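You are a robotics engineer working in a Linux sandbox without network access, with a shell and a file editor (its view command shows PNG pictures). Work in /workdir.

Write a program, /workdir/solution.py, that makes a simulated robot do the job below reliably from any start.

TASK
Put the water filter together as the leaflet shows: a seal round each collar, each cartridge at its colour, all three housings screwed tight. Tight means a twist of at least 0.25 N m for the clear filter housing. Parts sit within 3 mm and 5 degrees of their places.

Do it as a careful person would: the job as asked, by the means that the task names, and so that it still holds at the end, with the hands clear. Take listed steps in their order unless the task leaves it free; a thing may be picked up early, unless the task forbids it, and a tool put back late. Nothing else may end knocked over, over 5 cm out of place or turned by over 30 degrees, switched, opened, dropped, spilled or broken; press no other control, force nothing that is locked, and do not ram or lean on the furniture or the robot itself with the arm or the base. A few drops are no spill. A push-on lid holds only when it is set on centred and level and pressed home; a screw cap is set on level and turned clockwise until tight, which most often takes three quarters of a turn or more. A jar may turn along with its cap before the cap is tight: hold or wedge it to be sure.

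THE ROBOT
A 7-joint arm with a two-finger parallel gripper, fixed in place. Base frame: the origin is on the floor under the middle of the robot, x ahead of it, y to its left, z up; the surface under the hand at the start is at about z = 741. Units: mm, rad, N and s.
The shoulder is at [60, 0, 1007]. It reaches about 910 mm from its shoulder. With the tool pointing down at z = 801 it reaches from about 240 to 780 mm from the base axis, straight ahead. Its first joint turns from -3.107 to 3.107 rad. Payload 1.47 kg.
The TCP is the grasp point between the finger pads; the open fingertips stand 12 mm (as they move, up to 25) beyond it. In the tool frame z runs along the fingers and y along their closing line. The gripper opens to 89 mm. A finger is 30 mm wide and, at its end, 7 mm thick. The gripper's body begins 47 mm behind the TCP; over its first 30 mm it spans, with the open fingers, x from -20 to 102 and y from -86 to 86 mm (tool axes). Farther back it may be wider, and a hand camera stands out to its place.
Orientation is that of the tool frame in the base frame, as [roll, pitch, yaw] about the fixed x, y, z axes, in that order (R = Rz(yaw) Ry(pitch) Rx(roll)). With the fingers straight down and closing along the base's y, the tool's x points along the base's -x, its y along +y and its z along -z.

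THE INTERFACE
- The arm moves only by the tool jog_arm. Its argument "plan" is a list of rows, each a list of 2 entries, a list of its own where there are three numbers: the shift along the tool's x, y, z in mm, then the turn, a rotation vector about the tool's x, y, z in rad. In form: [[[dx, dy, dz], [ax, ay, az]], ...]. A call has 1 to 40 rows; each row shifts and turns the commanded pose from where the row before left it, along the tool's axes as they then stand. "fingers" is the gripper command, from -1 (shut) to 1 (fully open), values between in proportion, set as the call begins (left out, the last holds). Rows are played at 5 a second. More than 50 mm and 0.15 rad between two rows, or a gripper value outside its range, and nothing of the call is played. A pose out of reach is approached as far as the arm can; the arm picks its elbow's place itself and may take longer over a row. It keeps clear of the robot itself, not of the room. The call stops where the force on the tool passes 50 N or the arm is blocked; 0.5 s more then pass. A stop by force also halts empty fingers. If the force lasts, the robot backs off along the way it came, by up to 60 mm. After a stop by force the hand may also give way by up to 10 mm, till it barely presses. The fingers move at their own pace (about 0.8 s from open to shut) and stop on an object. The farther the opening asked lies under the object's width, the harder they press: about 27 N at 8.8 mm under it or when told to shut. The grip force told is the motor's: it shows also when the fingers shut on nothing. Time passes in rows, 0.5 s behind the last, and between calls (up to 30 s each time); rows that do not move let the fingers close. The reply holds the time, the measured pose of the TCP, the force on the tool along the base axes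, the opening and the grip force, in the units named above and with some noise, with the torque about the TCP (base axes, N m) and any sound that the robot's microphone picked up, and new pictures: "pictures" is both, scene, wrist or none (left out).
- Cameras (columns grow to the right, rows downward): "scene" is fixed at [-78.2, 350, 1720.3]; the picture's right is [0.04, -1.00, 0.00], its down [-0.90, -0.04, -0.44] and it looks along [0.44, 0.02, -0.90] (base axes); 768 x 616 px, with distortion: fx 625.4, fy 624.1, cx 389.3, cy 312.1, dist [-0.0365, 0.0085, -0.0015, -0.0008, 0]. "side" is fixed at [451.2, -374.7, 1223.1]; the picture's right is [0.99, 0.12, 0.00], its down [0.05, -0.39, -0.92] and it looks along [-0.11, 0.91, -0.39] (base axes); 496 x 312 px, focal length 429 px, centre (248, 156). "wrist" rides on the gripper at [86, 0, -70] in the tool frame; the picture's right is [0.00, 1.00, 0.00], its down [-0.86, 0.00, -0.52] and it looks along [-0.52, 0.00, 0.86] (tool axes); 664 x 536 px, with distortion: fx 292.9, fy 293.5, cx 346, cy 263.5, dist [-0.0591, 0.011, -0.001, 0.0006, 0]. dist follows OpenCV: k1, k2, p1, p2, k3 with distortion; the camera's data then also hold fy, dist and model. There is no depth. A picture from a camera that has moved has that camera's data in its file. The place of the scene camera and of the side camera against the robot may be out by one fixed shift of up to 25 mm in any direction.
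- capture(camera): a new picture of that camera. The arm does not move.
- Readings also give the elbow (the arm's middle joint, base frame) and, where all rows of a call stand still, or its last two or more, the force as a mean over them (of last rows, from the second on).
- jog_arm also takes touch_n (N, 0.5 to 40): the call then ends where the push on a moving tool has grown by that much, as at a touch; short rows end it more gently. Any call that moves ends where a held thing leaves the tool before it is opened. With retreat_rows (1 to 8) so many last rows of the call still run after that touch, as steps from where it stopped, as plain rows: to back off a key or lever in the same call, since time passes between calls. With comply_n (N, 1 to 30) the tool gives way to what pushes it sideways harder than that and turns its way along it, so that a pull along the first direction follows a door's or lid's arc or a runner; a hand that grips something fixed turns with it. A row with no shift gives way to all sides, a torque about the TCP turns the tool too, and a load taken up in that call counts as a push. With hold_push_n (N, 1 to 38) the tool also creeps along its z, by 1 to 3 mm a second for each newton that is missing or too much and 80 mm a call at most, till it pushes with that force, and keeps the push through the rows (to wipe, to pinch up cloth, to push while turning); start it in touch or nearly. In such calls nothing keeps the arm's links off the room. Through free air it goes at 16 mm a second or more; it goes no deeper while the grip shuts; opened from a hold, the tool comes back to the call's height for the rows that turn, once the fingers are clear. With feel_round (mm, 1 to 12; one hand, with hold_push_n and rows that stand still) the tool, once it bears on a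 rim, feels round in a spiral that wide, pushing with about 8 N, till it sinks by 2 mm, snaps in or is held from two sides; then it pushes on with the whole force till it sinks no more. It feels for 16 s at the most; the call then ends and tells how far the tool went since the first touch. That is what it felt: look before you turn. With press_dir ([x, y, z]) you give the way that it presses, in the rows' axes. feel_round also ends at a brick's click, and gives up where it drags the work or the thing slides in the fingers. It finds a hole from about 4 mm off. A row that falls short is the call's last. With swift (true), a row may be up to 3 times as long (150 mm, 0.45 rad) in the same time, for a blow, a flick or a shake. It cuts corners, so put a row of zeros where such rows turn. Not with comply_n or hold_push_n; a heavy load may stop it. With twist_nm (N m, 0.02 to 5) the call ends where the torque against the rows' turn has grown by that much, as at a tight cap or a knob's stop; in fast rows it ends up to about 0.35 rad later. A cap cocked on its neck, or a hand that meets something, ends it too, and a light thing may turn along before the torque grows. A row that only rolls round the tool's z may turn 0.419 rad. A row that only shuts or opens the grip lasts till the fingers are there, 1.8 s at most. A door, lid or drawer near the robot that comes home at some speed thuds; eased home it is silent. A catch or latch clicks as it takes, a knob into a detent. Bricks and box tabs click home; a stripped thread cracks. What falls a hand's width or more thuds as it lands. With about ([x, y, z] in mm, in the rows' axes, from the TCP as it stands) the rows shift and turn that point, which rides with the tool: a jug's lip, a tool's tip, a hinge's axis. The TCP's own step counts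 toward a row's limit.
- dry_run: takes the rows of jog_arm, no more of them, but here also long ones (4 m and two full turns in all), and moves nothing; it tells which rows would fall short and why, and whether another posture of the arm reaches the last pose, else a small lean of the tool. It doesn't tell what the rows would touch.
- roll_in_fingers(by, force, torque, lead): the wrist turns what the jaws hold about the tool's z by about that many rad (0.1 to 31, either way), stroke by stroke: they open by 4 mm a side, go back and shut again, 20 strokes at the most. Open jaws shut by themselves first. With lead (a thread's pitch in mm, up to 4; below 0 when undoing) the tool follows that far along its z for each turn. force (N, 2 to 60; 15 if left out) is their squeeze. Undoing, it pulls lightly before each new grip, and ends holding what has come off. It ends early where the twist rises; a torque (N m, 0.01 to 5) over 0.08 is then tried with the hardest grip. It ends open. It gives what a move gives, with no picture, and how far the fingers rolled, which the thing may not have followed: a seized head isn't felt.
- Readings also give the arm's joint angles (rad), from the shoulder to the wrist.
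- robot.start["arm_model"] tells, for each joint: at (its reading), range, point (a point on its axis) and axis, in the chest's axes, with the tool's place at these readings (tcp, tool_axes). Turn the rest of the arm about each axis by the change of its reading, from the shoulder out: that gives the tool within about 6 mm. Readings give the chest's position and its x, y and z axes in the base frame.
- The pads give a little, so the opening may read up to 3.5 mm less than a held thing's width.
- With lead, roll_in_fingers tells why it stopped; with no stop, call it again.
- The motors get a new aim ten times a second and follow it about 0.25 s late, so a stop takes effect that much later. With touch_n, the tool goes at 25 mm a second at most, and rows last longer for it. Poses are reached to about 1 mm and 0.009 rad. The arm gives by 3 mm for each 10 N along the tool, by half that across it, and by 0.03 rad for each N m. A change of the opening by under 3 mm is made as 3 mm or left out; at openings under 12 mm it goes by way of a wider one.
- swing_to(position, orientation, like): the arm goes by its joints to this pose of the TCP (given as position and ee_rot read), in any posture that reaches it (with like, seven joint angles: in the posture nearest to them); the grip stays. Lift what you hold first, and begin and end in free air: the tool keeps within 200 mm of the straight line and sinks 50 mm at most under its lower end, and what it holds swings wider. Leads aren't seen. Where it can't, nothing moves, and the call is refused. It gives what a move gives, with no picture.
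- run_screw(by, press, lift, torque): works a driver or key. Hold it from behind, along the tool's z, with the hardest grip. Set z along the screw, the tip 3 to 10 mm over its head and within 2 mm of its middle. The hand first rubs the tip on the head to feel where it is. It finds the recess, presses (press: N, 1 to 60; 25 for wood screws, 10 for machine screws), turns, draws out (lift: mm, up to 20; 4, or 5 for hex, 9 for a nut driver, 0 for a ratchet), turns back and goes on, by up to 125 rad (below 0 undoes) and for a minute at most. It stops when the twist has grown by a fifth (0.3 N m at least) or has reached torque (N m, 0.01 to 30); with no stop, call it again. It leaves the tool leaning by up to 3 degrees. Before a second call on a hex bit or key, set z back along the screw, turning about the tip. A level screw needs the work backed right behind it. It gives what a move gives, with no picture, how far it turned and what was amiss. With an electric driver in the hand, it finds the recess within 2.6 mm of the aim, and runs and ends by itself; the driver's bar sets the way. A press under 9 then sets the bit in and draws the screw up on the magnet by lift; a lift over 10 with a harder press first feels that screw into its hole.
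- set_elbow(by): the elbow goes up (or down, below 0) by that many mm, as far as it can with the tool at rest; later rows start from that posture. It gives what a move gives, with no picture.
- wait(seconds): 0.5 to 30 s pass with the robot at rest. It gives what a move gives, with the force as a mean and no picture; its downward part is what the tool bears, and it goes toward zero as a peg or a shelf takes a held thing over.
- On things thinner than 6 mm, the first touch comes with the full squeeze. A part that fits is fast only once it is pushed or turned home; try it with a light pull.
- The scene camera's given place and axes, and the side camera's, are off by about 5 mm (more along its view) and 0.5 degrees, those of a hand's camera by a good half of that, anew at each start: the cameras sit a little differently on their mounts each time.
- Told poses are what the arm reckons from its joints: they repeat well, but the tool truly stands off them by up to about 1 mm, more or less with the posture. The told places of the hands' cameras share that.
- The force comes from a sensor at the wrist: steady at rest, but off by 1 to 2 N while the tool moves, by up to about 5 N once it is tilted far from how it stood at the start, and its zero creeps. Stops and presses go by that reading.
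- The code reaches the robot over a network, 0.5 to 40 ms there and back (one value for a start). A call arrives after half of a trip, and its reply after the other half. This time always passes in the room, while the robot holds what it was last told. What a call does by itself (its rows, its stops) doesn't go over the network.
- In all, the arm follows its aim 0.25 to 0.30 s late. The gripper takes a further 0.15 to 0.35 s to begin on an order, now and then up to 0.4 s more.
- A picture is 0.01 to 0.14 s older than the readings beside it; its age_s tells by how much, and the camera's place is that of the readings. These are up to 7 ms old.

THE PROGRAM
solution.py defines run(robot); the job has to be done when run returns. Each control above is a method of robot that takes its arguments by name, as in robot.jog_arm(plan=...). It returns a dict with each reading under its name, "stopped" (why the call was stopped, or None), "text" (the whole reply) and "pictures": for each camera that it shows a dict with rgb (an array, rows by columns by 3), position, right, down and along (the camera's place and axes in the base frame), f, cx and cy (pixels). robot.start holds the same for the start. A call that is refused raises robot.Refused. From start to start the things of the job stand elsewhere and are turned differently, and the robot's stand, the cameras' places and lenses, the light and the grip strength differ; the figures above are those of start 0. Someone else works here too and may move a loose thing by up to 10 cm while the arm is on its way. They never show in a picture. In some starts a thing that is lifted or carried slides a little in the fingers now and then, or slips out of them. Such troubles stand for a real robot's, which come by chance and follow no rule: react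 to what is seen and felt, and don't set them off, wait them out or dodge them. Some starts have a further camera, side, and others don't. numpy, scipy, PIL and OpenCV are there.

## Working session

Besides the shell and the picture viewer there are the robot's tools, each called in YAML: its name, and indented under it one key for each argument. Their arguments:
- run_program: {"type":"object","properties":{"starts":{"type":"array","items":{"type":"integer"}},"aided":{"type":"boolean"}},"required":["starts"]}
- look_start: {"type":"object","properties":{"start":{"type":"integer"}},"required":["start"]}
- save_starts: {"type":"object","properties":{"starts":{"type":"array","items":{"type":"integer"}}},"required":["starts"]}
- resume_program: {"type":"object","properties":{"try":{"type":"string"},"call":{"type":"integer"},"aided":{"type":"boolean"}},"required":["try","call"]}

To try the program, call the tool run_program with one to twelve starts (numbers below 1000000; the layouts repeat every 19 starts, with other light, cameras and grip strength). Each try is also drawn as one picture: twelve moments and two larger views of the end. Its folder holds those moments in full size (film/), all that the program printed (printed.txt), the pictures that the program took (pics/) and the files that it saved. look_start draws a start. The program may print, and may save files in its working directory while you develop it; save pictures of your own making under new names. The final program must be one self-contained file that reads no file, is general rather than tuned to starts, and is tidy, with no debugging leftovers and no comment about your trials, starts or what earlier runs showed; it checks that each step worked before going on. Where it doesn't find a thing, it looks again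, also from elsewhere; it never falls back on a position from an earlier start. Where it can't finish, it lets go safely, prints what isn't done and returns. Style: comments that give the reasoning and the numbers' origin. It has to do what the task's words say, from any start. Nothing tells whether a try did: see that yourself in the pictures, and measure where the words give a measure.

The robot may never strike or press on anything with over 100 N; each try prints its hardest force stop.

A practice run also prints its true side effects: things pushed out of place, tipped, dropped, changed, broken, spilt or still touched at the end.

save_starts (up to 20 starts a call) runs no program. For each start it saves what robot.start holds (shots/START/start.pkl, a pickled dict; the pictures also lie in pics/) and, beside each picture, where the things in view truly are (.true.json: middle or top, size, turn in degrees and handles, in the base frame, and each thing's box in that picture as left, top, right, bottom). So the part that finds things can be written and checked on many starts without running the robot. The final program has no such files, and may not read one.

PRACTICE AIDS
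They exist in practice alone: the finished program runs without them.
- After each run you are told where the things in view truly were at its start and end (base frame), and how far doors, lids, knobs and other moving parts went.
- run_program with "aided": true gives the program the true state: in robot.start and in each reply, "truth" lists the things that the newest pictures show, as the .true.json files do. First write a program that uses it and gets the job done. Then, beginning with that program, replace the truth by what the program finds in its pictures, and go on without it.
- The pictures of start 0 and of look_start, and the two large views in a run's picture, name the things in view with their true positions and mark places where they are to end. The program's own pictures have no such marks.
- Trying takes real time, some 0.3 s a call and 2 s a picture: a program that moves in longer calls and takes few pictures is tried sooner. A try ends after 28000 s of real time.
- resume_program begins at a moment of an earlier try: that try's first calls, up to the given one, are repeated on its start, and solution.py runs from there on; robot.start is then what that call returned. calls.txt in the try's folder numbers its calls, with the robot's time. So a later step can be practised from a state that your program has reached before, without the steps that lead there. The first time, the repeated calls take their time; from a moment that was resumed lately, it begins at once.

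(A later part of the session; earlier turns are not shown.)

View /workdir/v/a.png

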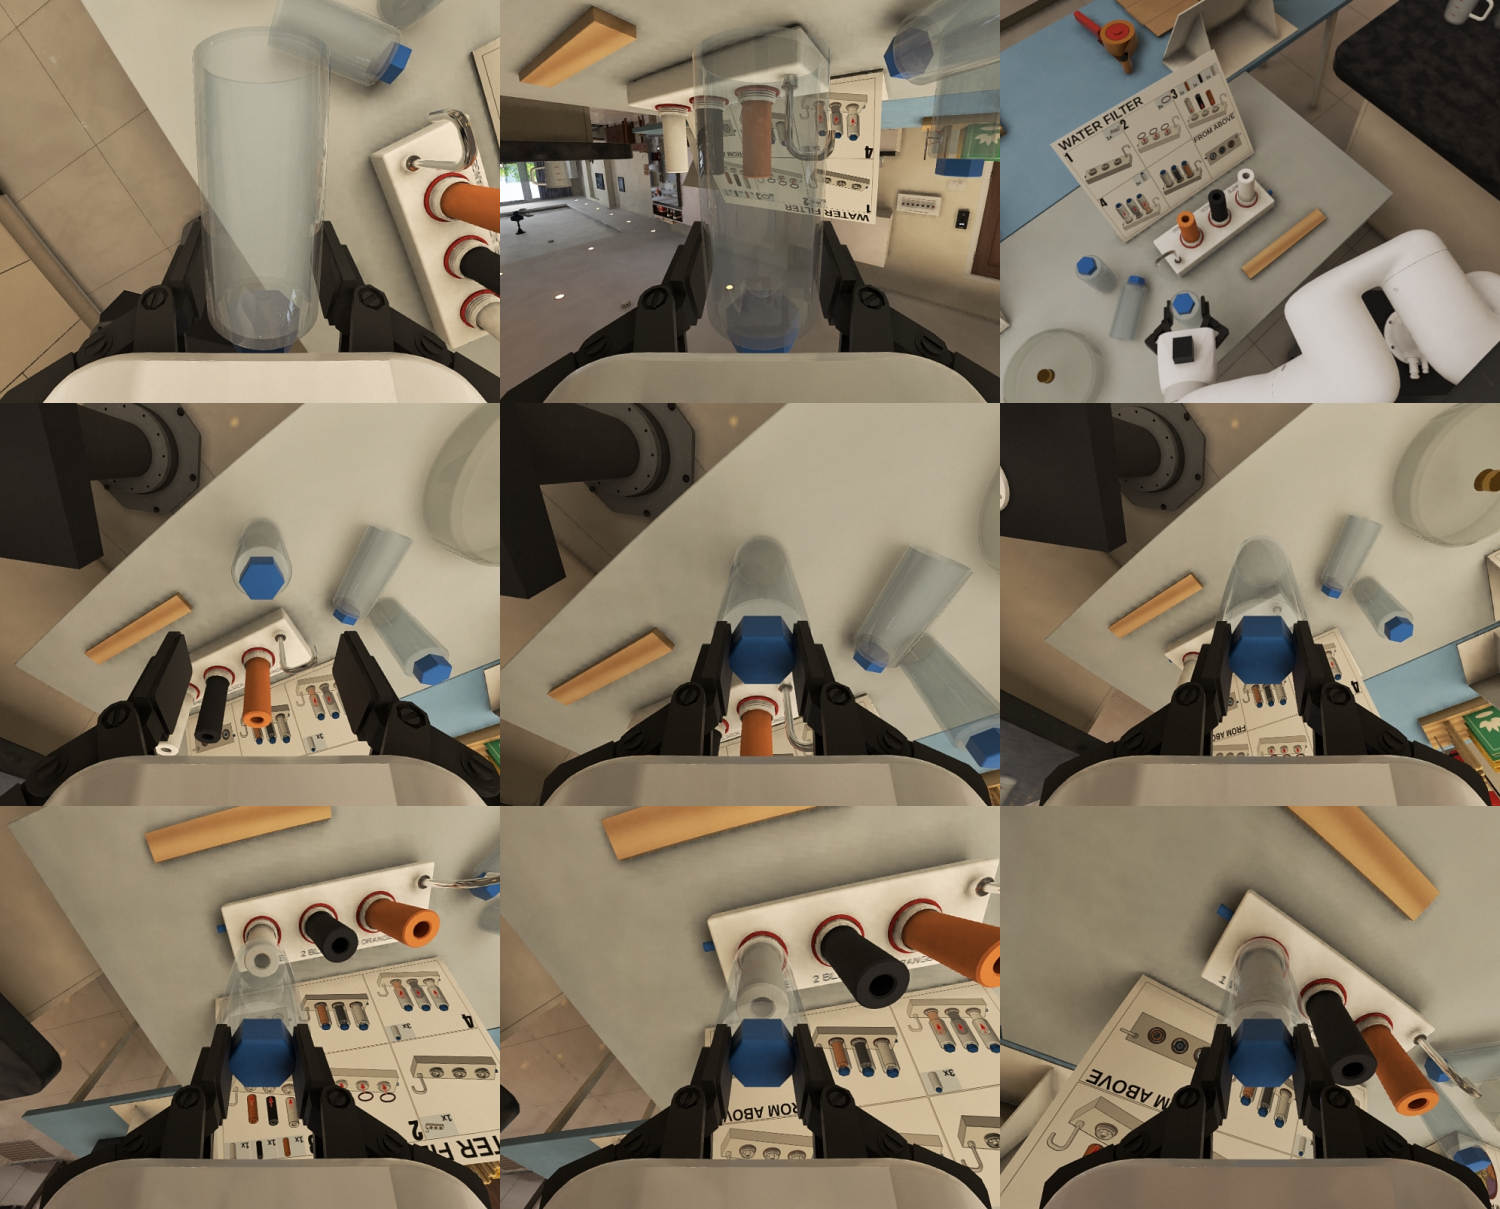

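```bash
cd /workdir && ls && cat lib0.py && cat cam0.py && cat k1.py && cat tab.py && python3 tab.py
```

```text
cam0.py
k1.py
lib0.py
m1.py
m2.py
m3.py
mont.py
pics
runs
shots
solution.py
start0
tab.py
v
import numpy as np, cv2, pickle, time
from scipy.spatial.transform import Rotation as Ro
np.set_printoptions(precision=2,suppress=True,linewidth=200)
Z=np.array([0,0,1.])
def unit(v): v=np.asarray(v,float); return v/np.linalg.norm(v)
def hd(a): return np.array([np.cos(a),np.sin(a),0.])
def frame(z,x):
    z=unit(z); y=unit(np.cross(z,x)); return np.column_stack([np.cross(y,z),y,z])
def down(a): return frame(-Z,hd(a))
class Arm:
    def __init__(s,robot):
        s.r=robot; s.take(robot.start); s.n=0
    def take(s,rep):
        s.rep=rep; s.p=np.array(rep['position'],float); s.R=Ro.from_euler('xyz',rep['ee_rot']).as_matrix(); return rep
    def rows(s,p,R,step=40,turn=0.12):
        w=Ro.from_matrix(s.R.T@R).as_rotvec(); d=np.array(p)-s.p
        n=int(max(1,np.ceil(np.linalg.norm(d)/step),np.ceil(np.linalg.norm(w)/turn)))
        return [[list((s.R@Ro.from_rotvec(w*i/n).as_matrix()).T@d/n),list(w/n)] for i in range(n)]
    def go(s,p,R=None,step=40,turn=0.12,**k):
        R=s.R if R is None else R
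        rows=s.rows(p,R,step,turn)
        while rows:
            s.take(s.r.jog_arm(plan=rows[:40],**k)); rows=rows[40:]
            if s.rep['stopped']: break
        s.show('go',np.array(p)-s.p,np.degrees(Ro.from_matrix(s.R.T@R).as_rotvec()))
        return s.rep
    def show(s,*a):
        r=s.rep; print(*a,'| t',r['time'],s.p,'F',r['ft_force'],'T',r['torque'],'w',r['grip_width'],r['grasp_force'],r['stopped'],r.get('sound',''))
    def grip(s,w,n=1):
        s.take(s.r.jog_arm(plan=[[[0,0,0],[0,0,0]]]*n,fingers=float(np.clip(w/44.5-1,-1,1)))); s.show('grip',w)
    def pic(s,c='wrist',name=None):
        rep=s.r.capture(camera=c); s.n+=1
        pickle.dump(rep,open(f'{name or s.n}.pkl','wb'))
        return rep
class Arm2(Arm):
    watch='ring'
    def __init__(s,robot):
        super().__init__(robot); s.cp,s.cR=s.p.copy(),s.R.copy()
    def go(s,p,R=None,step=40,turn=0.12,**k):
        R=s.cR if R is None else R
        s.p,s.R=s.cp,s.cR
        r=super().go(p,R,step,turn,**k)
        if r['stopped']:
            d=np.array(p)-s.cp
            s.cp=s.cp+d*((s.p-s.cp)@d)/max(d@d,1e-6)
        else: s.cp,s.cR=np.array(p,float),R
        return r
    def show(s,*a):
        r=s.rep; T=[t for t in r.get('truth',[]) if s.watch in t['name']]
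        t=min(T,key=lambda t:np.linalg.norm(t['centre']-s.p)) if T else None
        print(*a,'| t',r['time'],s.p,'F',r['ft_force'],'T',r['torque'],'w',r['grip_width'],r['grasp_force'],(r['stopped'] or '')[:70],r.get('sound',''),t and (t['centre'],t['tilt'],t['yaw']))
    def wait(s,t): s.take(s.r.wait(seconds=t)); s.show('wait')
    def fine(s,p,R=None):
        p=np.array(p,float); s.go(p,R)
        for i in range(4):
            e=p-s.p
            if np.linalg.norm(e[:2])<0.4: break
            s.go(s.cp+0.7*e)
C=[np.array([322.74,454.52,778.8])+(k-1)*85*hd(np.radians(131.73)) for k in range(3)]
class Kin:
    def __init__(s,st):
        m=st['arm_model']; c=np.array(st['chest position'])
        s.at=np.array(m['at']); s.lo,s.hi=np.array(m['range']).T
        s.pt=np.array(m['point'])+c; s.ax=np.array([unit(a) for a in m['axis']]); s.tcp=np.array(m['tcp'])+c; s.R0=Ro.from_euler('xyz',st['ee_rot']).as_matrix()
    def fk(s,q):
        R,t=np.eye(3),np.zeros(3);P=[];A=[]
        for p,a,M in zip(s.pt,s.ax,Ro.from_rotvec(s.ax*(q-s.at)[:,None]).as_matrix()):
            P.append(R@p+t);A.append(R@a);t=t+R@(p-M@p);R=R@M
        return R@s.tcp+t,R@s.R0,np.array(P),np.array(A)
    def ik(s,p,R):
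        b=np.arctan2(p[1],p[0]-60);q=np.array([b,.3,0,1.7,0,1.1,0])
        for i in range(40):
            t,M,P,A=s.fk(q)
            if i==0: q[6]=np.arctan2(R[:,0]@M[:,1],R[:,0]@M[:,0]);continue
            e=np.r_[(p-t)/300,Ro.from_matrix(R@M.T).as_rotvec()]
            if np.linalg.norm(e)<1e-3: q[6]=(q[6]+np.pi)%(2*np.pi)-np.pi; return q
            J=np.c_[np.cross(A,t-P)/300,A].T;J[:,2]=0
            d=J.T@np.linalg.solve(J@J.T+1e-3*np.eye(6),e);q=q+d*min(1,.5/abs(d).max())
def swing(a,p,R):
    q=a.kin.ik(np.array(p,float),R)
    a.take(a.r.swing_to(position=list(map(float,p)),orientation=Ro.from_matrix(R).as_euler('xyz').tolist(),like=q.tolist()));a.cp,a.cR=np.array(p,float),R
    a.show('swing',q,np.array(a.rep['joint angles']),p-a.p)
import numpy as np, cv2, json, pickle
np.set_printoptions(precision=2,suppress=True,linewidth=200)
class Cam:
    def __init__(s,d):
        s.rgb=d.get('rgb'); s.p=np.array(d['position'],float); s.R=np.column_stack([d['right'],d['down'],d['along']])
        s.K=np.array([[d['f'],0,d['cx']],[0,d.get('fy',d['f']),d['cy']],[0,0,1.]]); s.D=np.array(d.get('dist',[0]*5),float)
    def px(s,P):
        P=np.asarray(P,float); q=(P.reshape(-1,3)-s.p)@s.R
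        return cv2.projectPoints(q,np.zeros(3),np.zeros(3),s.K,s.D)[0].reshape(P.shape[:-1]+(2,))
    def ray(s,uv):
        uv=np.asarray(uv,float); n=cv2.undistortPoints(uv.reshape(-1,1,2),s.K,s.D).reshape(-1,2)
        d=np.c_[n,np.ones(len(n))]@s.R.T; d/=np.linalg.norm(d,axis=1)[:,None]; return d.reshape(uv.shape[:-1]+(3,))
    def at(s,uv,z):
        d=s.ray(uv); return s.p+d*((z-s.p[2])/d[...,2:3])
def loadd(f):
    d=json.load(open(f.replace('.png','.json'))); d['rgb']=cv2.imread(f)[...,::-1].copy(); return d
def load(f): return Cam(loadd(f))
def tri(cs,uvs):
    A=np.zeros((3,3));b=np.zeros(3)
    for c,uv in zip(cs,uvs):
        d=c.ray(uv);M=np.eye(3)-np.outer(d,d);A+=M;b+=M@c.p
    P=np.linalg.solve(A,b); return P,[np.round(c.px(P)-uv,1) for c,uv in zip(cs,uvs)]
from lib0 import *
import re
st=pickle.load(open('shots/0/start.pkl','rb'));k=Kin(st)
def follow(q,p,R,n=30,W=np.ones(7)):
    t0,M0,_,_=k.fk(q);w=Ro.from_matrix(R@M0.T).as_rotvec()
    for f in list(np.linspace(0,1,n))+[1,1]:
        t,M,P,A=k.fk(q)
        e=np.r_[(t0+(p-t0)*f-t)/300,Ro.from_matrix(Ro.from_rotvec(w*f).as_matrix()@M0@M.T).as_rotvec()]
        J=np.c_[np.cross(A,t-P)/300,A].T*W
        q=q+W*(J.T@np.linalg.solve(J@J.T+1e-5*np.eye(6),e))
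    return q
Q=[np.array(st['joint angles'])]+[np.array(eval(re.findall(r'\[[^\]]*\]',l)[-1])) for l in open('runs/007_start0/printed.txt') if l.strip()]
pairs=list(zip(Q,Q[1:]))+[(np.array([1.94,-0.41,-0.38,2.7,0.28,0.16,-0.56]),np.array([2.939, -0.442, -1.47, 2.934, 0.305, -0.412, -0.824])),(np.array([2.939, -0.442, -1.47, 2.934, 0.305, -0.412, -0.824]),np.array([3.056, -0.412, -1.614, 2.916, 0.182, -0.435, -0.721]))]
for a,b in pairs:
    p,R,P,A=k.fk(b); print(follow(a,p,R),b,P[3],P[4])
import pickle,json,numpy as np,sys,glob
from scipy.spatial.transform import Rotation as Ro
np.set_printoptions(precision=2,suppress=True,linewidth=200)
for i in range(20):
    s=pickle.load(open(f'shots/{i}/start.pkl','rb'))
    R=Ro.from_euler('xyz',s['ee_rot']).as_matrix();p=np.array(s['position'])
    print('==',i,p,s['ee_rot'],s['chest position'],s['arm_model']['point'][0],s['joint angles'],s['grip_width'],list(s['pictures']))
    w=s['pictures']['wrist']
    print('  wrist',R.T@(w['position']-p),R.T@w['right'],R.T@w['along'],w['f'],w['rgb'].shape, 'scene',s['pictures']['scene']['position'],s['pictures']['scene']['f'])
    T={}
    for f in glob.glob(f'shots/{i}/pics/*.true.json'):
        for t in json.load(open(f))['things']: T[(t['name'],tuple(t['centre']))]=t
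    print('  ',' | '.join(f"{k[0].split()[0][:2]}{k[0].split()[-1][:4]} {[int(x) for x in t['centre']]} {t['yaw']:.0f}" for k,t in sorted(T.items()) if 'ring' not in k[0]))
== 0 [ 456.7  276.6 1012. ] [-3.141, 0.0, 3.142] [-0.1, -0.1, 1007.1] [60.0, 0.0, 0.0] [0.531, 0.021, 0.079, 1.887, -0.002, 1.234, -2.531] 88.8 ['scene', 'wrist', 'side']
  wrist [ 84.    -0.31 -70.6 ] [ 0.  1. -0.] [-0.52  0.    0.86] 292.9 (536, 664, 3) scene [ -78.2  350.  1720.3] 625.4
   blcart [426, 170, 796] 50 | clhous [52, 481, 770] -75 | clhous [93, 644, 770] -5 | clhous [156, 718, 811] -64 | orcart [612, 319, 796] 16 | serest [272, 291, 747] -49 | wabase [307, 471, 804] 132 | waleaf [466, 598, 874] -48 | whcart [521, 290, 796] 131
== 1 [ 398.7  202.3 1037.8] [-3.142, 0.0, -3.14] [-0.2, -0.2, 1006.9] [60.0, 0.0, 0.0] [0.946, -0.307, -0.354, 2.129, -0.108, 1.302, -2.506] 88.7 ['scene', 'wrist', 'side']
  wrist [ 84.1   -0.24 -70.7 ] [0. 1. 0.] [-0.52 -0.    0.86] 292.9 (536, 664, 3) scene [ 138.2  137.8 1813.9] 620.0
   blcart [542, -72, 798] -33 | clhous [193, 313, 772] 11 | clhous [275, 387, 772] -30 | clhous [380, 593, 772] -106 | orcart [738, 88, 798] 94 | serest [405, 102, 749] -53 | wabase [508, 231, 806] 138 | waleaf [633, 398, 876] -52 | whcart [655, 10, 798] 133
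== 2 [ 445.9   61.9 1051.5] [3.139, 0.002, -3.141] [0.0, 0.2, 1007.0] [60.0, 0.0, 0.0] [1.492, -0.698, -0.977, 2.07, -0.564, 1.517, -2.468] 88.8 ['scene', 'wrist', 'side']
  wrist [ 84.26   0.33 -70.97] [-0.  1.  0.] [-0.52 -0.    0.86] 292.9 (536, 664, 3) scene [  17.5  476.8 1771.6] 575.9
   blcart [474, 294, 801] 34 | clhous [85, 588, 775] 150 | clhous [193, 603, 775] -88 | clhous [218, 786, 775] 28 | orcart [739, 463, 801] 119 | wabase [442, 482, 809] -40 | whcart [589, 307, 801] 50
== 3 [ 369.4  129.6 1071.1] [-3.142, 0.0, 3.14] [-0.1, -0.1, 1007.1] [60.0, 0.0, 0.0] [1.169, -0.606, -0.564, 2.189, -0.309, 1.487, -2.424] 88.9 ['scene', 'wrist', 'side']
  wrist [ 84.   -0.2 -71.1] [-0.  1. -0.] [-0.52 -0.    0.86] 292.9 (536, 664, 3) scene [ 318.4  161.5 1796.1] 745.7
   blcart [647, 85, 794] -148 | clhous [331, 431, 768] 42 | clhous [342, 564, 768] 150 | clhous [453, 663, 768] -18 | orcart [820, 161, 794] -93 | serest [462, 256, 745] -41 | wabase [582, 339, 802] -42 | whcart [728, 98, 794] -151
== 4 [ 448.4  199.6 1018.6] [3.142, 0.0, 3.141] [-0.0, -0.2, 1007.0] [60.0, 0.0, 0.0] [0.834, -0.147, -0.337, 2.042, -0.051, 1.237, -2.625] 88.8 ['scene', 'wrist', 'side']
  wrist [ 84.3   -0.38 -70.7 ] [ 0.  1. -0.] [-0.52  0.    0.86] 292.9 (536, 664, 3) scene [ -42.7  375.5 1699.7] 575.0
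   blcart [465, 197, 801] -38 | clhous [52, 462, 775] -56 | clhous [119, 541, 775] -39 | clhous [176, 631, 775] 135 | orcart [632, 310, 801] -164 | serest [281, 313, 752] -27 | wabase [392, 469, 809] -43 | whcart [548, 245, 801] -15
== 5 [ 264.2  282.3 1014.4] [-3.142, 0.002, -3.141] [0.1, 0.1, 1007.1] [60.0, 0.0, 0.0] [0.944, -0.44, 0.0, 2.328, 0.0, 1.253, -2.197] 88.8 ['scene', 'wrist', 'side']
  wrist [ 84.06  -0.32 -70.97] [0. 1. 0.] [-0.52 -0.    0.86] 292.9 (536, 664, 3) scene [ 508.7  541.5 1816.2] 694.0
   blcart [457, 95, 790] -72 | clhous [95, 483, 764] 123 | clhous [213, 603, 764] -12 | clhous [231, 743, 764] -155 | orcart [664, 259, 790] -134 | serest [338, 273, 741] -41 | wabase [394, 398, 798] -48 | whcart [557, 213, 790] -51
== 6 [263.  461.6 990.7] [3.141, 0.0, 3.141] [0.1, -0.1, 1007.0] [60.0, 0.0, 0.0] [1.143, 0.099, 0.014, 1.854, -0.002, 1.189, -1.984] 88.8 ['scene', 'wrist', 'side']
  wrist [ 84.2   -0.21 -70.8 ] [ 0.  1. -0.] [-0.52  0.    0.86] 292.9 (536, 664, 3) scene [ 368.8 -127.5 2098.3] 791.7
   blcart [648, 51, 789] -15 | clhous [252, 409, 763] -122 | clhous [291, 548, 763] -20 | clhous [387, 681, 763] 30 | cllid [132, 698, 775] -41 | orcart [747, 216, 789] 96 | serest [424, 304, 740] -34 | wabase [563, 410, 797] 147 | whcart [557, 151, 789] -42
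== 7 [  71.2 -424.2 1043.2] [3.141, 0.0, -3.14] [0.2, -0.2, 1007.0] [60.0, 0.0, 0.0] [-1.532, -0.185, -0.01, 2.021, -0.002, 1.306, 1.599] 88.8 ['scene', 'wrist', 'side']
  wrist [ 84.1    0.08 -70.9 ] [0. 1. 0.] [-0.52 -0.    0.86] 292.9 (536, 664, 3) scene [ 218.2 -134.8 1752.9] 579.6
   blcart [343, -550, 789] -140 | clhous [353, 91, 763] 40 | clhous [455, 36, 763] -163 | clhous [597, -13, 763] 14 | orcart [549, -545, 789] 21 | serest [289, -225, 740] -95 | wabase [516, -265, 797] -101 | whcart [297, -442, 789] 53
== 8 [ 391.4  247.3 1086.7] [-3.141, 0.002, 3.14] [0.0, 0.1, 1007.2] [60.0, 0.0, 0.0] [0.761, -0.222, -0.103, 1.93, -0.024, 1.431, -2.477] 88.8 ['scene', 'wrist', 'side']
  wrist [ 84.06   0.02 -70.87] [-0.  1. -0.] [-0.52  0.    0.86] 292.9 (536, 664, 3) scene [  72.6  128.4 2063.2] 791.7
   blcart [697, 44, 786] 75 | clhous [265, 397, 760] 22 | clhous [320, 569, 760] 145 | clhous [550, 666, 760] -163 | orcart [651, 112, 786] 135 | serest [443, 294, 737] -69 | wabase [563, 420, 794] -48 | whcart [705, 162, 786] 147
== 9 [ 392.2   -5.8 1106.1] [3.142, 0.0, 3.14] [0.1, -0.0, 1006.8] [60.0, 0.0, 0.0] [1.41, -0.956, -0.789, 2.039, -0.644, 1.827, -2.443] 88.7 ['scene', 'wrist', 'side']
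  wrist [ 84.2   -0.16 -70.8 ] [ 0.  1. -0.] [-0.52  0.    0.86] 292.9 (536, 664, 3) scene [ 521.9  135.4 1823.7] 520.6
   blcart [489, 30, 800] -142 | clhous [187, 305, 774] -161 | clhous [299, 450, 774] 66 | clhous [404, 573, 774] 139 | orcart [677, -27, 800] 152 | serest [331, 100, 751] -54 | wabase [530, 241, 808] -54 | whcart [710, 75, 800] 118
== 10 [346.7 277.1 999.9] [3.141, 0.0, 3.142] [0.2, 0.0, 1006.9] [60.0, 0.0, 0.0] [0.757, -0.258, 0.01, 2.213, 0.002, 1.185, -2.375] 88.8 ['scene', 'wrist', 'side']
  wrist [ 84.1   -0.22 -71.  ] [0. 1. 0.] [-0.52 -0.    0.86] 292.9 (536, 664, 3) scene [ 233.7  -77.6 2075.3] 791.7
   blcart [537, 175, 785] -49 | clhous [165, 486, 759] -126 | clhous [247, 426, 759] 62 | clhous [261, 639, 759] -94 | orcart [606, 229, 785] -156 | serest [375, 305, 736] -15 | wabase [518, 431, 793] 141 | whcart [702, 274, 785] -139
== 11 [ 435.7  308.7 1017.3] [-3.142, 0.0, 3.141] [-0.0, 0.0, 1007.0] [60.0, 0.0, 0.0] [0.637, 0.028, 0.052, 1.862, -0.002, 1.25, -2.45] 88.8 ['scene', 'wrist', 'side']
  wrist [ 84.1   -0.12 -70.7 ] [-0.  1.  0.] [-0.52 -0.    0.86] 292.9 (536, 664, 3) scene [ 258.9  148.3 1780.6] 645.8
   blcart [606, -4, 786] 125 | clhous [318, 407, 760] -28 | clhous [400, 501, 760] -35 | clhous [456, 592, 760] -48 | cllid [226, 623, 772] -47 | orcart [771, 129, 786] 120 | serest [475, 220, 737] -58 | wabase [606, 293, 794] 139 | waleaf [747, 438, 864] -46 | whcart [710, 54, 786] -143
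== 12 [ 242.8  405.  1002.5] [3.141, 0.0, -3.141] [0.2, 0.1, 1007.0] [60.0, 0.0, 0.0] [1.108, -0.105, 0.038, 2.056, 0.003, 1.192, -1.997] 88.8 ['scene', 'wrist', 'side']
  wrist [ 85.3    0.09 -70.4 ] [-0.  1.  0.] [-0.52 -0.    0.86] 292.9 (536, 664, 3) scene [ 187.9  181.2 1715. ] 682.7
   blcart [657, 241, 787] 79 | clhous [157, 569, 761] 130 | clhous [236, 649, 761] 135 | clhous [287, 753, 761] 152 | orcart [772, 403, 787] 10 | serest [431, 286, 738] -51 | wabase [472, 483, 795] -54 | whcart [671, 332, 787] -87
== 13 [ 357.7   24.  1094.3] [-3.14, 0.0, 3.141] [-0.1, 0.1, 1006.7] [60.0, 0.0, 0.0] [1.388, -1.005, -0.705, 2.161, -0.599, 1.808, -2.34] 88.9 ['scene', 'wrist', 'side']
  wrist [ 84.    -0.36 -70.6 ] [ 0.  1. -0.] [-0.52  0.    0.86] 292.9 (536, 664, 3) scene [ 325.6  167.1 1811.8] 730.0
   blcart [684, 91, 804] 151 | clhous [228, 395, 778] 167 | clhous [323, 500, 778] -37 | clhous [512, 690, 778] 19 | orcart [681, 355, 804] -140 | serest [431, 268, 755] -51 | wabase [575, 322, 812] -44 | whcart [583, 107, 804] 119
== 14 [ 454.4  -89.9 1025.2] [3.142, 0.0, -3.14] [0.0, 0.1, 1006.9] [60.0, 0.0, 0.0] [-1.724, -0.826, 1.086, 2.079, 0.707, 1.539, 2.3] 88.9 ['scene', 'wrist', 'side']
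  wrist [ 84.4   -0.39 -70.7 ] [ 0.  1. -0.] [-0.52  0.    0.86] 292.9 (536, 664, 3) scene [ 565.8   -5.2 1767.6] 587.1
   blcart [537, 64, 794] -91 | clhous [160, 384, 768] 129 | clhous [263, 459, 768] 32 | clhous [356, 594, 768] 62 | orcart [615, 131, 794] -53 | serest [362, 174, 745] -64 | wabase [449, 299, 802] -44 | whcart [664, 31, 794] 108
== 15 [ 527.9   -2.4 1001.8] [-3.142, 0.0, 3.142] [-0.0, -0.1, 1006.9] [60.0, 0.0, 0.0] [1.815, -0.974, -1.276, 1.894, -0.915, 1.62, -2.464] 88.9 ['scene', 'wrist', 'side']
  wrist [ 84.    -0.24 -70.9 ] [-0.  1.  0.] [-0.52 -0.    0.85] 292.9 (536, 664, 3) scene [ 224.7  237.1 1745.6] 695.2
   blcart [555, 154, 789] -157 | clhous [172, 496, 763] 42 | clhous [239, 437, 763] 43 | clhous [299, 603, 763] 178 | orcart [726, 299, 789] -31 | serest [359, 284, 740] -35 | wabase [533, 431, 797] -38 | whcart [506, 283, 789] -39
== 16 [ 426.5   86.1 1039. ] [3.141, 0.0, 3.141] [0.1, 0.0, 1007.0] [60.0, 0.0, 0.0] [1.508, -0.731, -0.939, 2.145, -0.571, 1.497, -2.382] 88.7 ['scene', 'wrist', 'side']
  wrist [ 84.2   -0.41 -71.  ] [0. 1. 0.] [-0.52  0.    0.86] 292.9 (536, 664, 3) scene [ 448.6  500.1 1769.8] 515.4
   blcart [562, 232, 801] -146 | clhous [221, 464, 775] -86 | clhous [224, 622, 775] -70 | clhous [321, 695, 775] -122 | orcart [761, 309, 801] -58 | serest [403, 345, 752] -46 | wabase [497, 469, 809] -30 | whcart [711, 241, 801] 98
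== 17 [ 451.4 -102.9 1002.9] [-3.141, 0.0, -3.141] [0.0, 0.1, 1006.9] [60.0, 0.0, 0.0] [-1.749, -0.827, 1.119, 2.131, 0.726, 1.484, 2.264] 88.8 ['scene', 'wrist', 'side']
  wrist [ 84.1   -0.49 -71.  ] [-0.  1. -0.] [-0.52  0.    0.86] 292.9 (536, 664, 3) scene [ 559.  -405.8 2028.3] 791.7
   blcart [307, -328, 791] 59 | clhous [345, 221, 765] 73 | clhous [487, 185, 765] 104 | clhous [591, 190, 805] -105 | orcart [515, -388, 791] 175 | serest [345, -141, 742] -78 | wabase [487, -125, 799] -89 | waleaf [736, -28, 868] -95 | whcart [391, -376, 791] -15
== 18 [ 239.5  343.9 1022.3] [-3.141, 0.0, 3.138] [0.1, 0.1, 1006.9] [60.0, 0.0, 0.0] [1.009, -0.305, 0.07, 2.192, 0.023, 1.253, -2.07] 88.7 ['scene', 'wrist', 'side']
  wrist [ 84.1   -0.54 -71.  ] [0. 1. 0.] [-0.52  0.    0.86] 292.9 (536, 664, 3) scene [ 310.   -20.8 2066.5] 791.7
   blcart [519, 332, 787] -45 | clhous [121, 469, 761] -79 | clhous [127, 602, 761] 150 | clhous [161, 792, 761] -128 | orcart [664, 427, 787] 62 | serest [340, 352, 738] -37 | wabase [406, 543, 795] -26 | whcart [647, 335, 787] 88
== 19 [  50.   479.8 1032.3] [-3.142, 0.0, 3.141] [0.1, 0.0, 1007.0] [60.0, 0.0, 0.0] [1.587, 0.003, 0.003, 1.848, 0.0, 1.29, -1.55] 88.8 ['scene', 'wrist', 'side']
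  wrist [ 84.3   -0.22 -70.9 ] [0. 1. 0.] [-0.52 -0.    0.86] 292.9 (536, 664, 3) scene [ 195.6  155.5 1743.1] 584.6
   blcart [426, 170, 794] 50 | clhous [52, 481, 768] -75 | clhous [93, 644, 768] -5 | clhous [156, 718, 809] -64 | cllid [-61, 779, 780] -45 | orcart [612, 319, 794] 16 | serest [272, 291, 745] -49 | wabase [307, 471, 802] 132 | whcart [521, 290, 794] 131
```

```bash
cd /workdir && cat solution.py && cat m2.py && cat mont.py && ls runs && ls runs/013_start0 && tail -5 runs/013_start0/calls.txt
```

```text
import numpy as np, cv2, pickle, time
from scipy.spatial.transform import Rotation as Ro
np.set_printoptions(precision=2,suppress=True,linewidth=200)
Z=np.array([0,0,1.])
def unit(v): v=np.asarray(v,float); return v/np.linalg.norm(v)
def hd(a): return np.array([np.cos(a),np.sin(a),0.])
def frame(z,x):
    z=unit(z); y=unit(np.cross(z,x)); return np.column_stack([np.cross(y,z),y,z])
def down(a): return frame(-Z,hd(a))
class Arm:
    def __init__(s,robot):
        s.r=robot; s.take(robot.start); s.n=0
    def take(s,rep):
        s.rep=rep; s.p=np.array(rep['position'],float); s.R=Ro.from_euler('xyz',rep['ee_rot']).as_matrix(); return rep
    def rows(s,p,R,step=40,turn=0.12):
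        w=Ro.from_matrix(s.R.T@R).as_rotvec(); d=np.array(p)-s.p
        n=int(max(1,np.ceil(np.linalg.norm(d)/step),np.ceil(np.linalg.norm(w)/turn)))
        return [[list((s.R@Ro.from_rotvec(w*i/n).as_matrix()).T@d/n),list(w/n)] for i in range(n)]
    def go(s,p,R=None,step=40,turn=0.12,**k):
        R=s.R if R is None else R
        rows=s.rows(p,R,step,turn)
        while rows:
            s.take(s.r.jog_arm(plan=rows[:40],**k)); rows=rows[40:]
            if s.rep['stopped']: break
        s.show('go',np.array(p)-s.p,np.degrees(Ro.from_matrix(s.R.T@R).as_rotvec()))
        return s.rep
    def show(s,*a):
        r=s.rep; print(*a,'| t',r['time'],s.p,'F',r['ft_force'],'T',r['torque'],'w',r['grip_width'],r['grasp_force'],r['stopped'],r.get('sound',''))
    def grip(s,w,n=1):
        s.take(s.r.jog_arm(plan=[[[0,0,0],[0,0,0]]]*n,fingers=float(np.clip(w/44.5-1,-1,1)))); s.show('grip',w)
    def pic(s,c='wrist',name=None):
        rep=s.r.capture(camera=c); s.n+=1
        pickle.dump(rep,open(f'{name or s.n}.pkl','wb'))
        return rep
class Arm2(Arm):
    watch='ring'
    def __init__(s,robot):
        super().__init__(robot); s.cp,s.cR=s.p.copy(),s.R.copy()
    def go(s,p,R=None,step=40,turn=0.12,**k):
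        R=s.cR if R is None else R
        s.p,s.R=s.cp,s.cR
        r=super().go(p,R,step,turn,**k)
        if r['stopped']:
            d=np.array(p)-s.cp
            s.cp=s.cp+d*((s.p-s.cp)@d)/max(d@d,1e-6)
        else: s.cp,s.cR=np.array(p,float),R
        return r
    def show(s,*a):
        r=s.rep; T=[t for t in r.get('truth',[]) if s.watch in t['name']]
        t=min(T,key=lambda t:np.linalg.norm(t['centre']-s.p)) if T else None
        print(*a,'| t',r['time'],s.p,'F',r['ft_force'],'T',r['torque'],'w',r['grip_width'],r['grasp_force'],(r['stopped'] or '')[:70],r.get('sound',''),t and (t['centre'],t['tilt'],t['yaw']))
    def wait(s,t): s.take(s.r.wait(seconds=t)); s.show('wait')
    def fine(s,p,R=None):
        p=np.array(p,float); s.go(p,R)
        for i in range(4):
            e=p-s.p
            if np.linalg.norm(e[:2])<0.4: break
            s.go(s.cp+0.7*e)
C=[np.array([322.74,454.52,778.8])+(k-1)*85*hd(np.radians(131.73)) for k in range(3)]
class Kin:
    def __init__(s,st):
        m=st['arm_model']; c=np.array(st['chest position'])
        s.at=np.array(m['at']); s.lo,s.hi=np.array(m['range']).T
        s.pt=np.array(m['point'])+c; s.ax=np.array([unit(a) for a in m['axis']]); s.tcp=np.array(m['tcp'])+c; s.R0=Ro.from_euler('xyz',st['ee_rot']).as_matrix()
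    def fk(s,q):
        R,t=np.eye(3),np.zeros(3);P=[];A=[]
        for p,a,M in zip(s.pt,s.ax,Ro.from_rotvec(s.ax*(q-s.at)[:,None]).as_matrix()):
            P.append(R@p+t);A.append(R@a);t=t+R@(p-M@p);R=R@M
        return R@s.tcp+t,R@s.R0,np.array(P),np.array(A)
    def ik(s,p,R):
        b=np.arctan2(p[1],p[0]-60);q=np.array([b,.3,0,1.7,0,1.1,0])
        for i in range(40):
            t,M,P,A=s.fk(q)
            if i==0: q[6]=np.arctan2(R[:,0]@M[:,1],R[:,0]@M[:,0]);continue
            e=np.r_[(p-t)/300,Ro.from_matrix(R@M.T).as_rotvec()]
            if np.linalg.norm(e)<1e-3: q[6]=(q[6]+np.pi)%(2*np.pi)-np.pi; return q
            J=np.c_[np.cross(A,t-P)/300,A].T;J[:,2]=0
            d=J.T@np.linalg.solve(J@J.T+1e-3*np.eye(6),e);q=q+d*min(1,.5/abs(d).max())
def swing(a,p,R):
    q=a.kin.ik(np.array(p,float),R)
    a.take(a.r.swing_to(position=list(map(float,p)),orientation=Ro.from_matrix(R).as_euler('xyz').tolist(),like=q.tolist()));a.cp,a.cR=np.array(p,float),R
    a.show('swing',q,np.array(a.rep['joint angles']),p-a.p)
def run(robot):
    a=Arm2(robot);a.watch='housing';a.kin=Kin(robot.start)
    a.go(a.cp*[1,1,0]+[0,0,1020],fingers=0.8)
    ax=hd(np.radians(-75));th=np.radians(20)
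    g=np.array([52,481,770.])+ax*22
    R=frame(-Z*np.cos(th)-ax*np.sin(th),-ax)
    p=g-R[:,2]*7
    swing(a,p+[0,0,200],R)
    a.take(robot.set_elbow(by=100));a.show('elbow',a.rep['joint angles'])
    a.go(p-R[:,2]*80)
    a.go(p,step=5,touch_n=5);a.grip(0,2);a.go(p+[0,0,150]);a.pic()
    if a.rep['grip_width']<20: return
    b=hd(np.radians(-170))
    R2=frame(-Z*np.sin(th)-b*np.cos(th),-Z)
    p2=np.array([70,490,741+69.5+22])-R2[:,2]*7
    swing(a,p2+[0,0,80],R2);a.pic();a.pic('scene')
    a.go(p2+[0,0,10]);a.go(p2-[0,0,10],step=2,touch_n=3);a.grip(80,2);a.go(a.cp-R2[:,2]*60);a.go(a.cp+[0,0,120])
    r=np.array([70,490,880.])
    t=min([t for t in a.rep['truth'] if 'housing' in t['name']],key=lambda t:np.linalg.norm(t['centre']-r));print(t)
    r[:2]=t['centre'][:2]
    R=down(np.radians(t['yaw']%60-180))
    swing(a,r+[0,0,100],R)
    a.take(robot.set_elbow(by=100));a.show('elbow',a.rep['joint angles']);a.pic()
    a.fine(r+[0,0,8]);a.grip(0,2);a.pic();a.go(r+[0,0,180]);a.pic()
    c=C[0];R=down(np.radians(-150))
    swing(a,c+[0,0,280],R);a.fine(c+[0,0,268]);a.pic();print(a.rep['joint angles'])
    if a.rep['grip_width']<20: return
    a.go(c+[0,0,175],step=5,touch_n=4);a.fine(c+[0,0,172]);a.pic()
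    a.go(c+[0,0,145],step=1.5,touch_n=5)
    for i in range(22):
        a.take(robot.jog_arm(plan=[[[0,0,0],[0,0,0.125]]]*2,hold_push_n=5,twist_nm=0.3));a.show('turn',i)
        if a.rep['stopped'] or abs(a.rep['torque'][2])>0.5: print(a.rep['stopped']);break
    a.pic()
    print(' '*1600)
from cam0 import *
from mont import mont
import glob,copy
from scipy.optimize import least_squares
from scipy.spatial.transform import Rotation as Ro
cs=[load(f) for f in sorted(glob.glob('runs/007_start0/pics/*wrist.png'))[1:]]
pat=[]
def dot(c,P):
    g=np.arange(-14,14.1,.25);X,Y=np.meshgrid(g,g)
    uv=c.px(P+np.dstack([X,Y,0*X])).astype(np.float32)
    I=cv2.remap(c.rgb.mean(2).astype(np.float32),uv,None,cv2.INTER_CUBIC)
    k=np.arange(-5.5,5.6,.25);r=np.hypot(*np.meshgrid(k,k))
    K=-1.*(r<3.3)/(r<3.3).sum()+((r>4.2)&(r<5.5))/((r>4.2)&(r<5.5)).sum()
    S=cv2.filter2D(I,-1,K);j=np.unravel_index(S.argmax(),S.shape)
    if S.max()<50: return None
    w=np.clip(S-.8*S.max(),0,None)*(np.hypot(X-X[j],Y-Y[j])<3)
    return c.px(P+[(w*X).sum()/w.sum(),(w*Y).sum()/w.sum(),0])
Ps=[np.array(p) for p in [[378,393.66,803],[322,456,803],[266.55,519,803.]]]
obs=[(i,k,dot(c,P)) for i,c in enumerate(cs) for k,P in enumerate(Ps)]; obs=[o for o in obs if o[2] is not None]
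def cor(c,x):
    c=copy.copy(c); c.p=c.p+c.R@x[:3]; c.R=c.R@Ro.from_rotvec(np.radians(x[3:6])).as_matrix(); c.K=c.K.copy(); c.K[0,0]+=x[11];c.K[1,1]+=x[11];c.K[:2,2]+=x[12:14];c.D=c.D+[x[14]/100,0,0,0,0]; return c
for s in (1e-3,10):
    def res(x):
        return np.r_[np.concatenate([cor(cs[i],x).px(x[6:9]+(k-1)*x[10]*np.array([np.cos(x[9]),np.sin(x[9]),0]))-uv for i,k,uv in obs])/0.5,x[:3]/3,x[3:6]/0.3,x[11:]/s]
    r=least_squares(res,np.r_[np.zeros(6),Ps[1],2.3,82,0,0,0,0],loss='soft_l1');print(r.x,np.degrees(r.x[9]),'\n',np.sqrt(np.diag(np.linalg.inv(r.jac.T@r.jac))))
    e=r.fun[:2*len(obs)].reshape(-1,2)*.5
    for i in range(len(cs)): print(i,np.round(np.ravel([e[j] for j,o in enumerate(obs) if o[0]==i]),1),end='; ')
    print()
import cv2,sys,numpy as np
def mont(ims,out,cols=2,w=None):
    ims=[cv2.imread(i) if isinstance(i,str) else i for i in ims]
    h0,w0=ims[0].shape[:2]
    if w: h0=int(h0*w/w0); w0=w
    ims=[cv2.resize(i,(w0,h0),interpolation=cv2.INTER_AREA if i.shape[1]>w0 else cv2.INTER_CUBIC) for i in ims]
    while len(ims)%cols: ims.append(np.zeros_like(ims[0]))
    cv2.imwrite(out,np.vstack([np.hstack(ims[i:i+cols]) for i in range(0,len(ims),cols)]))
if __name__=='__main__': mont(sys.argv[4:],sys.argv[1],int(sys.argv[2]),int(sys.argv[3]))
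002_start0
003_start0
004_start0
005_start0
006_start0
007_start0
008_start0
009_start0
010_start0
011_start0
012_start0
013_start0
1.pkl
2.pkl
3.pkl
4.pkl
5.pkl
6.pkl
7.pkl
8.pkl
9.pkl
calls.txt
film
film.png
pics
printed.txt
solution.py
163 216.2 s jog_arm
164 217.2 s jog_arm
165 218.1 s jog_arm
166 219.1 s jog_arm
167 219.1 s capture
```

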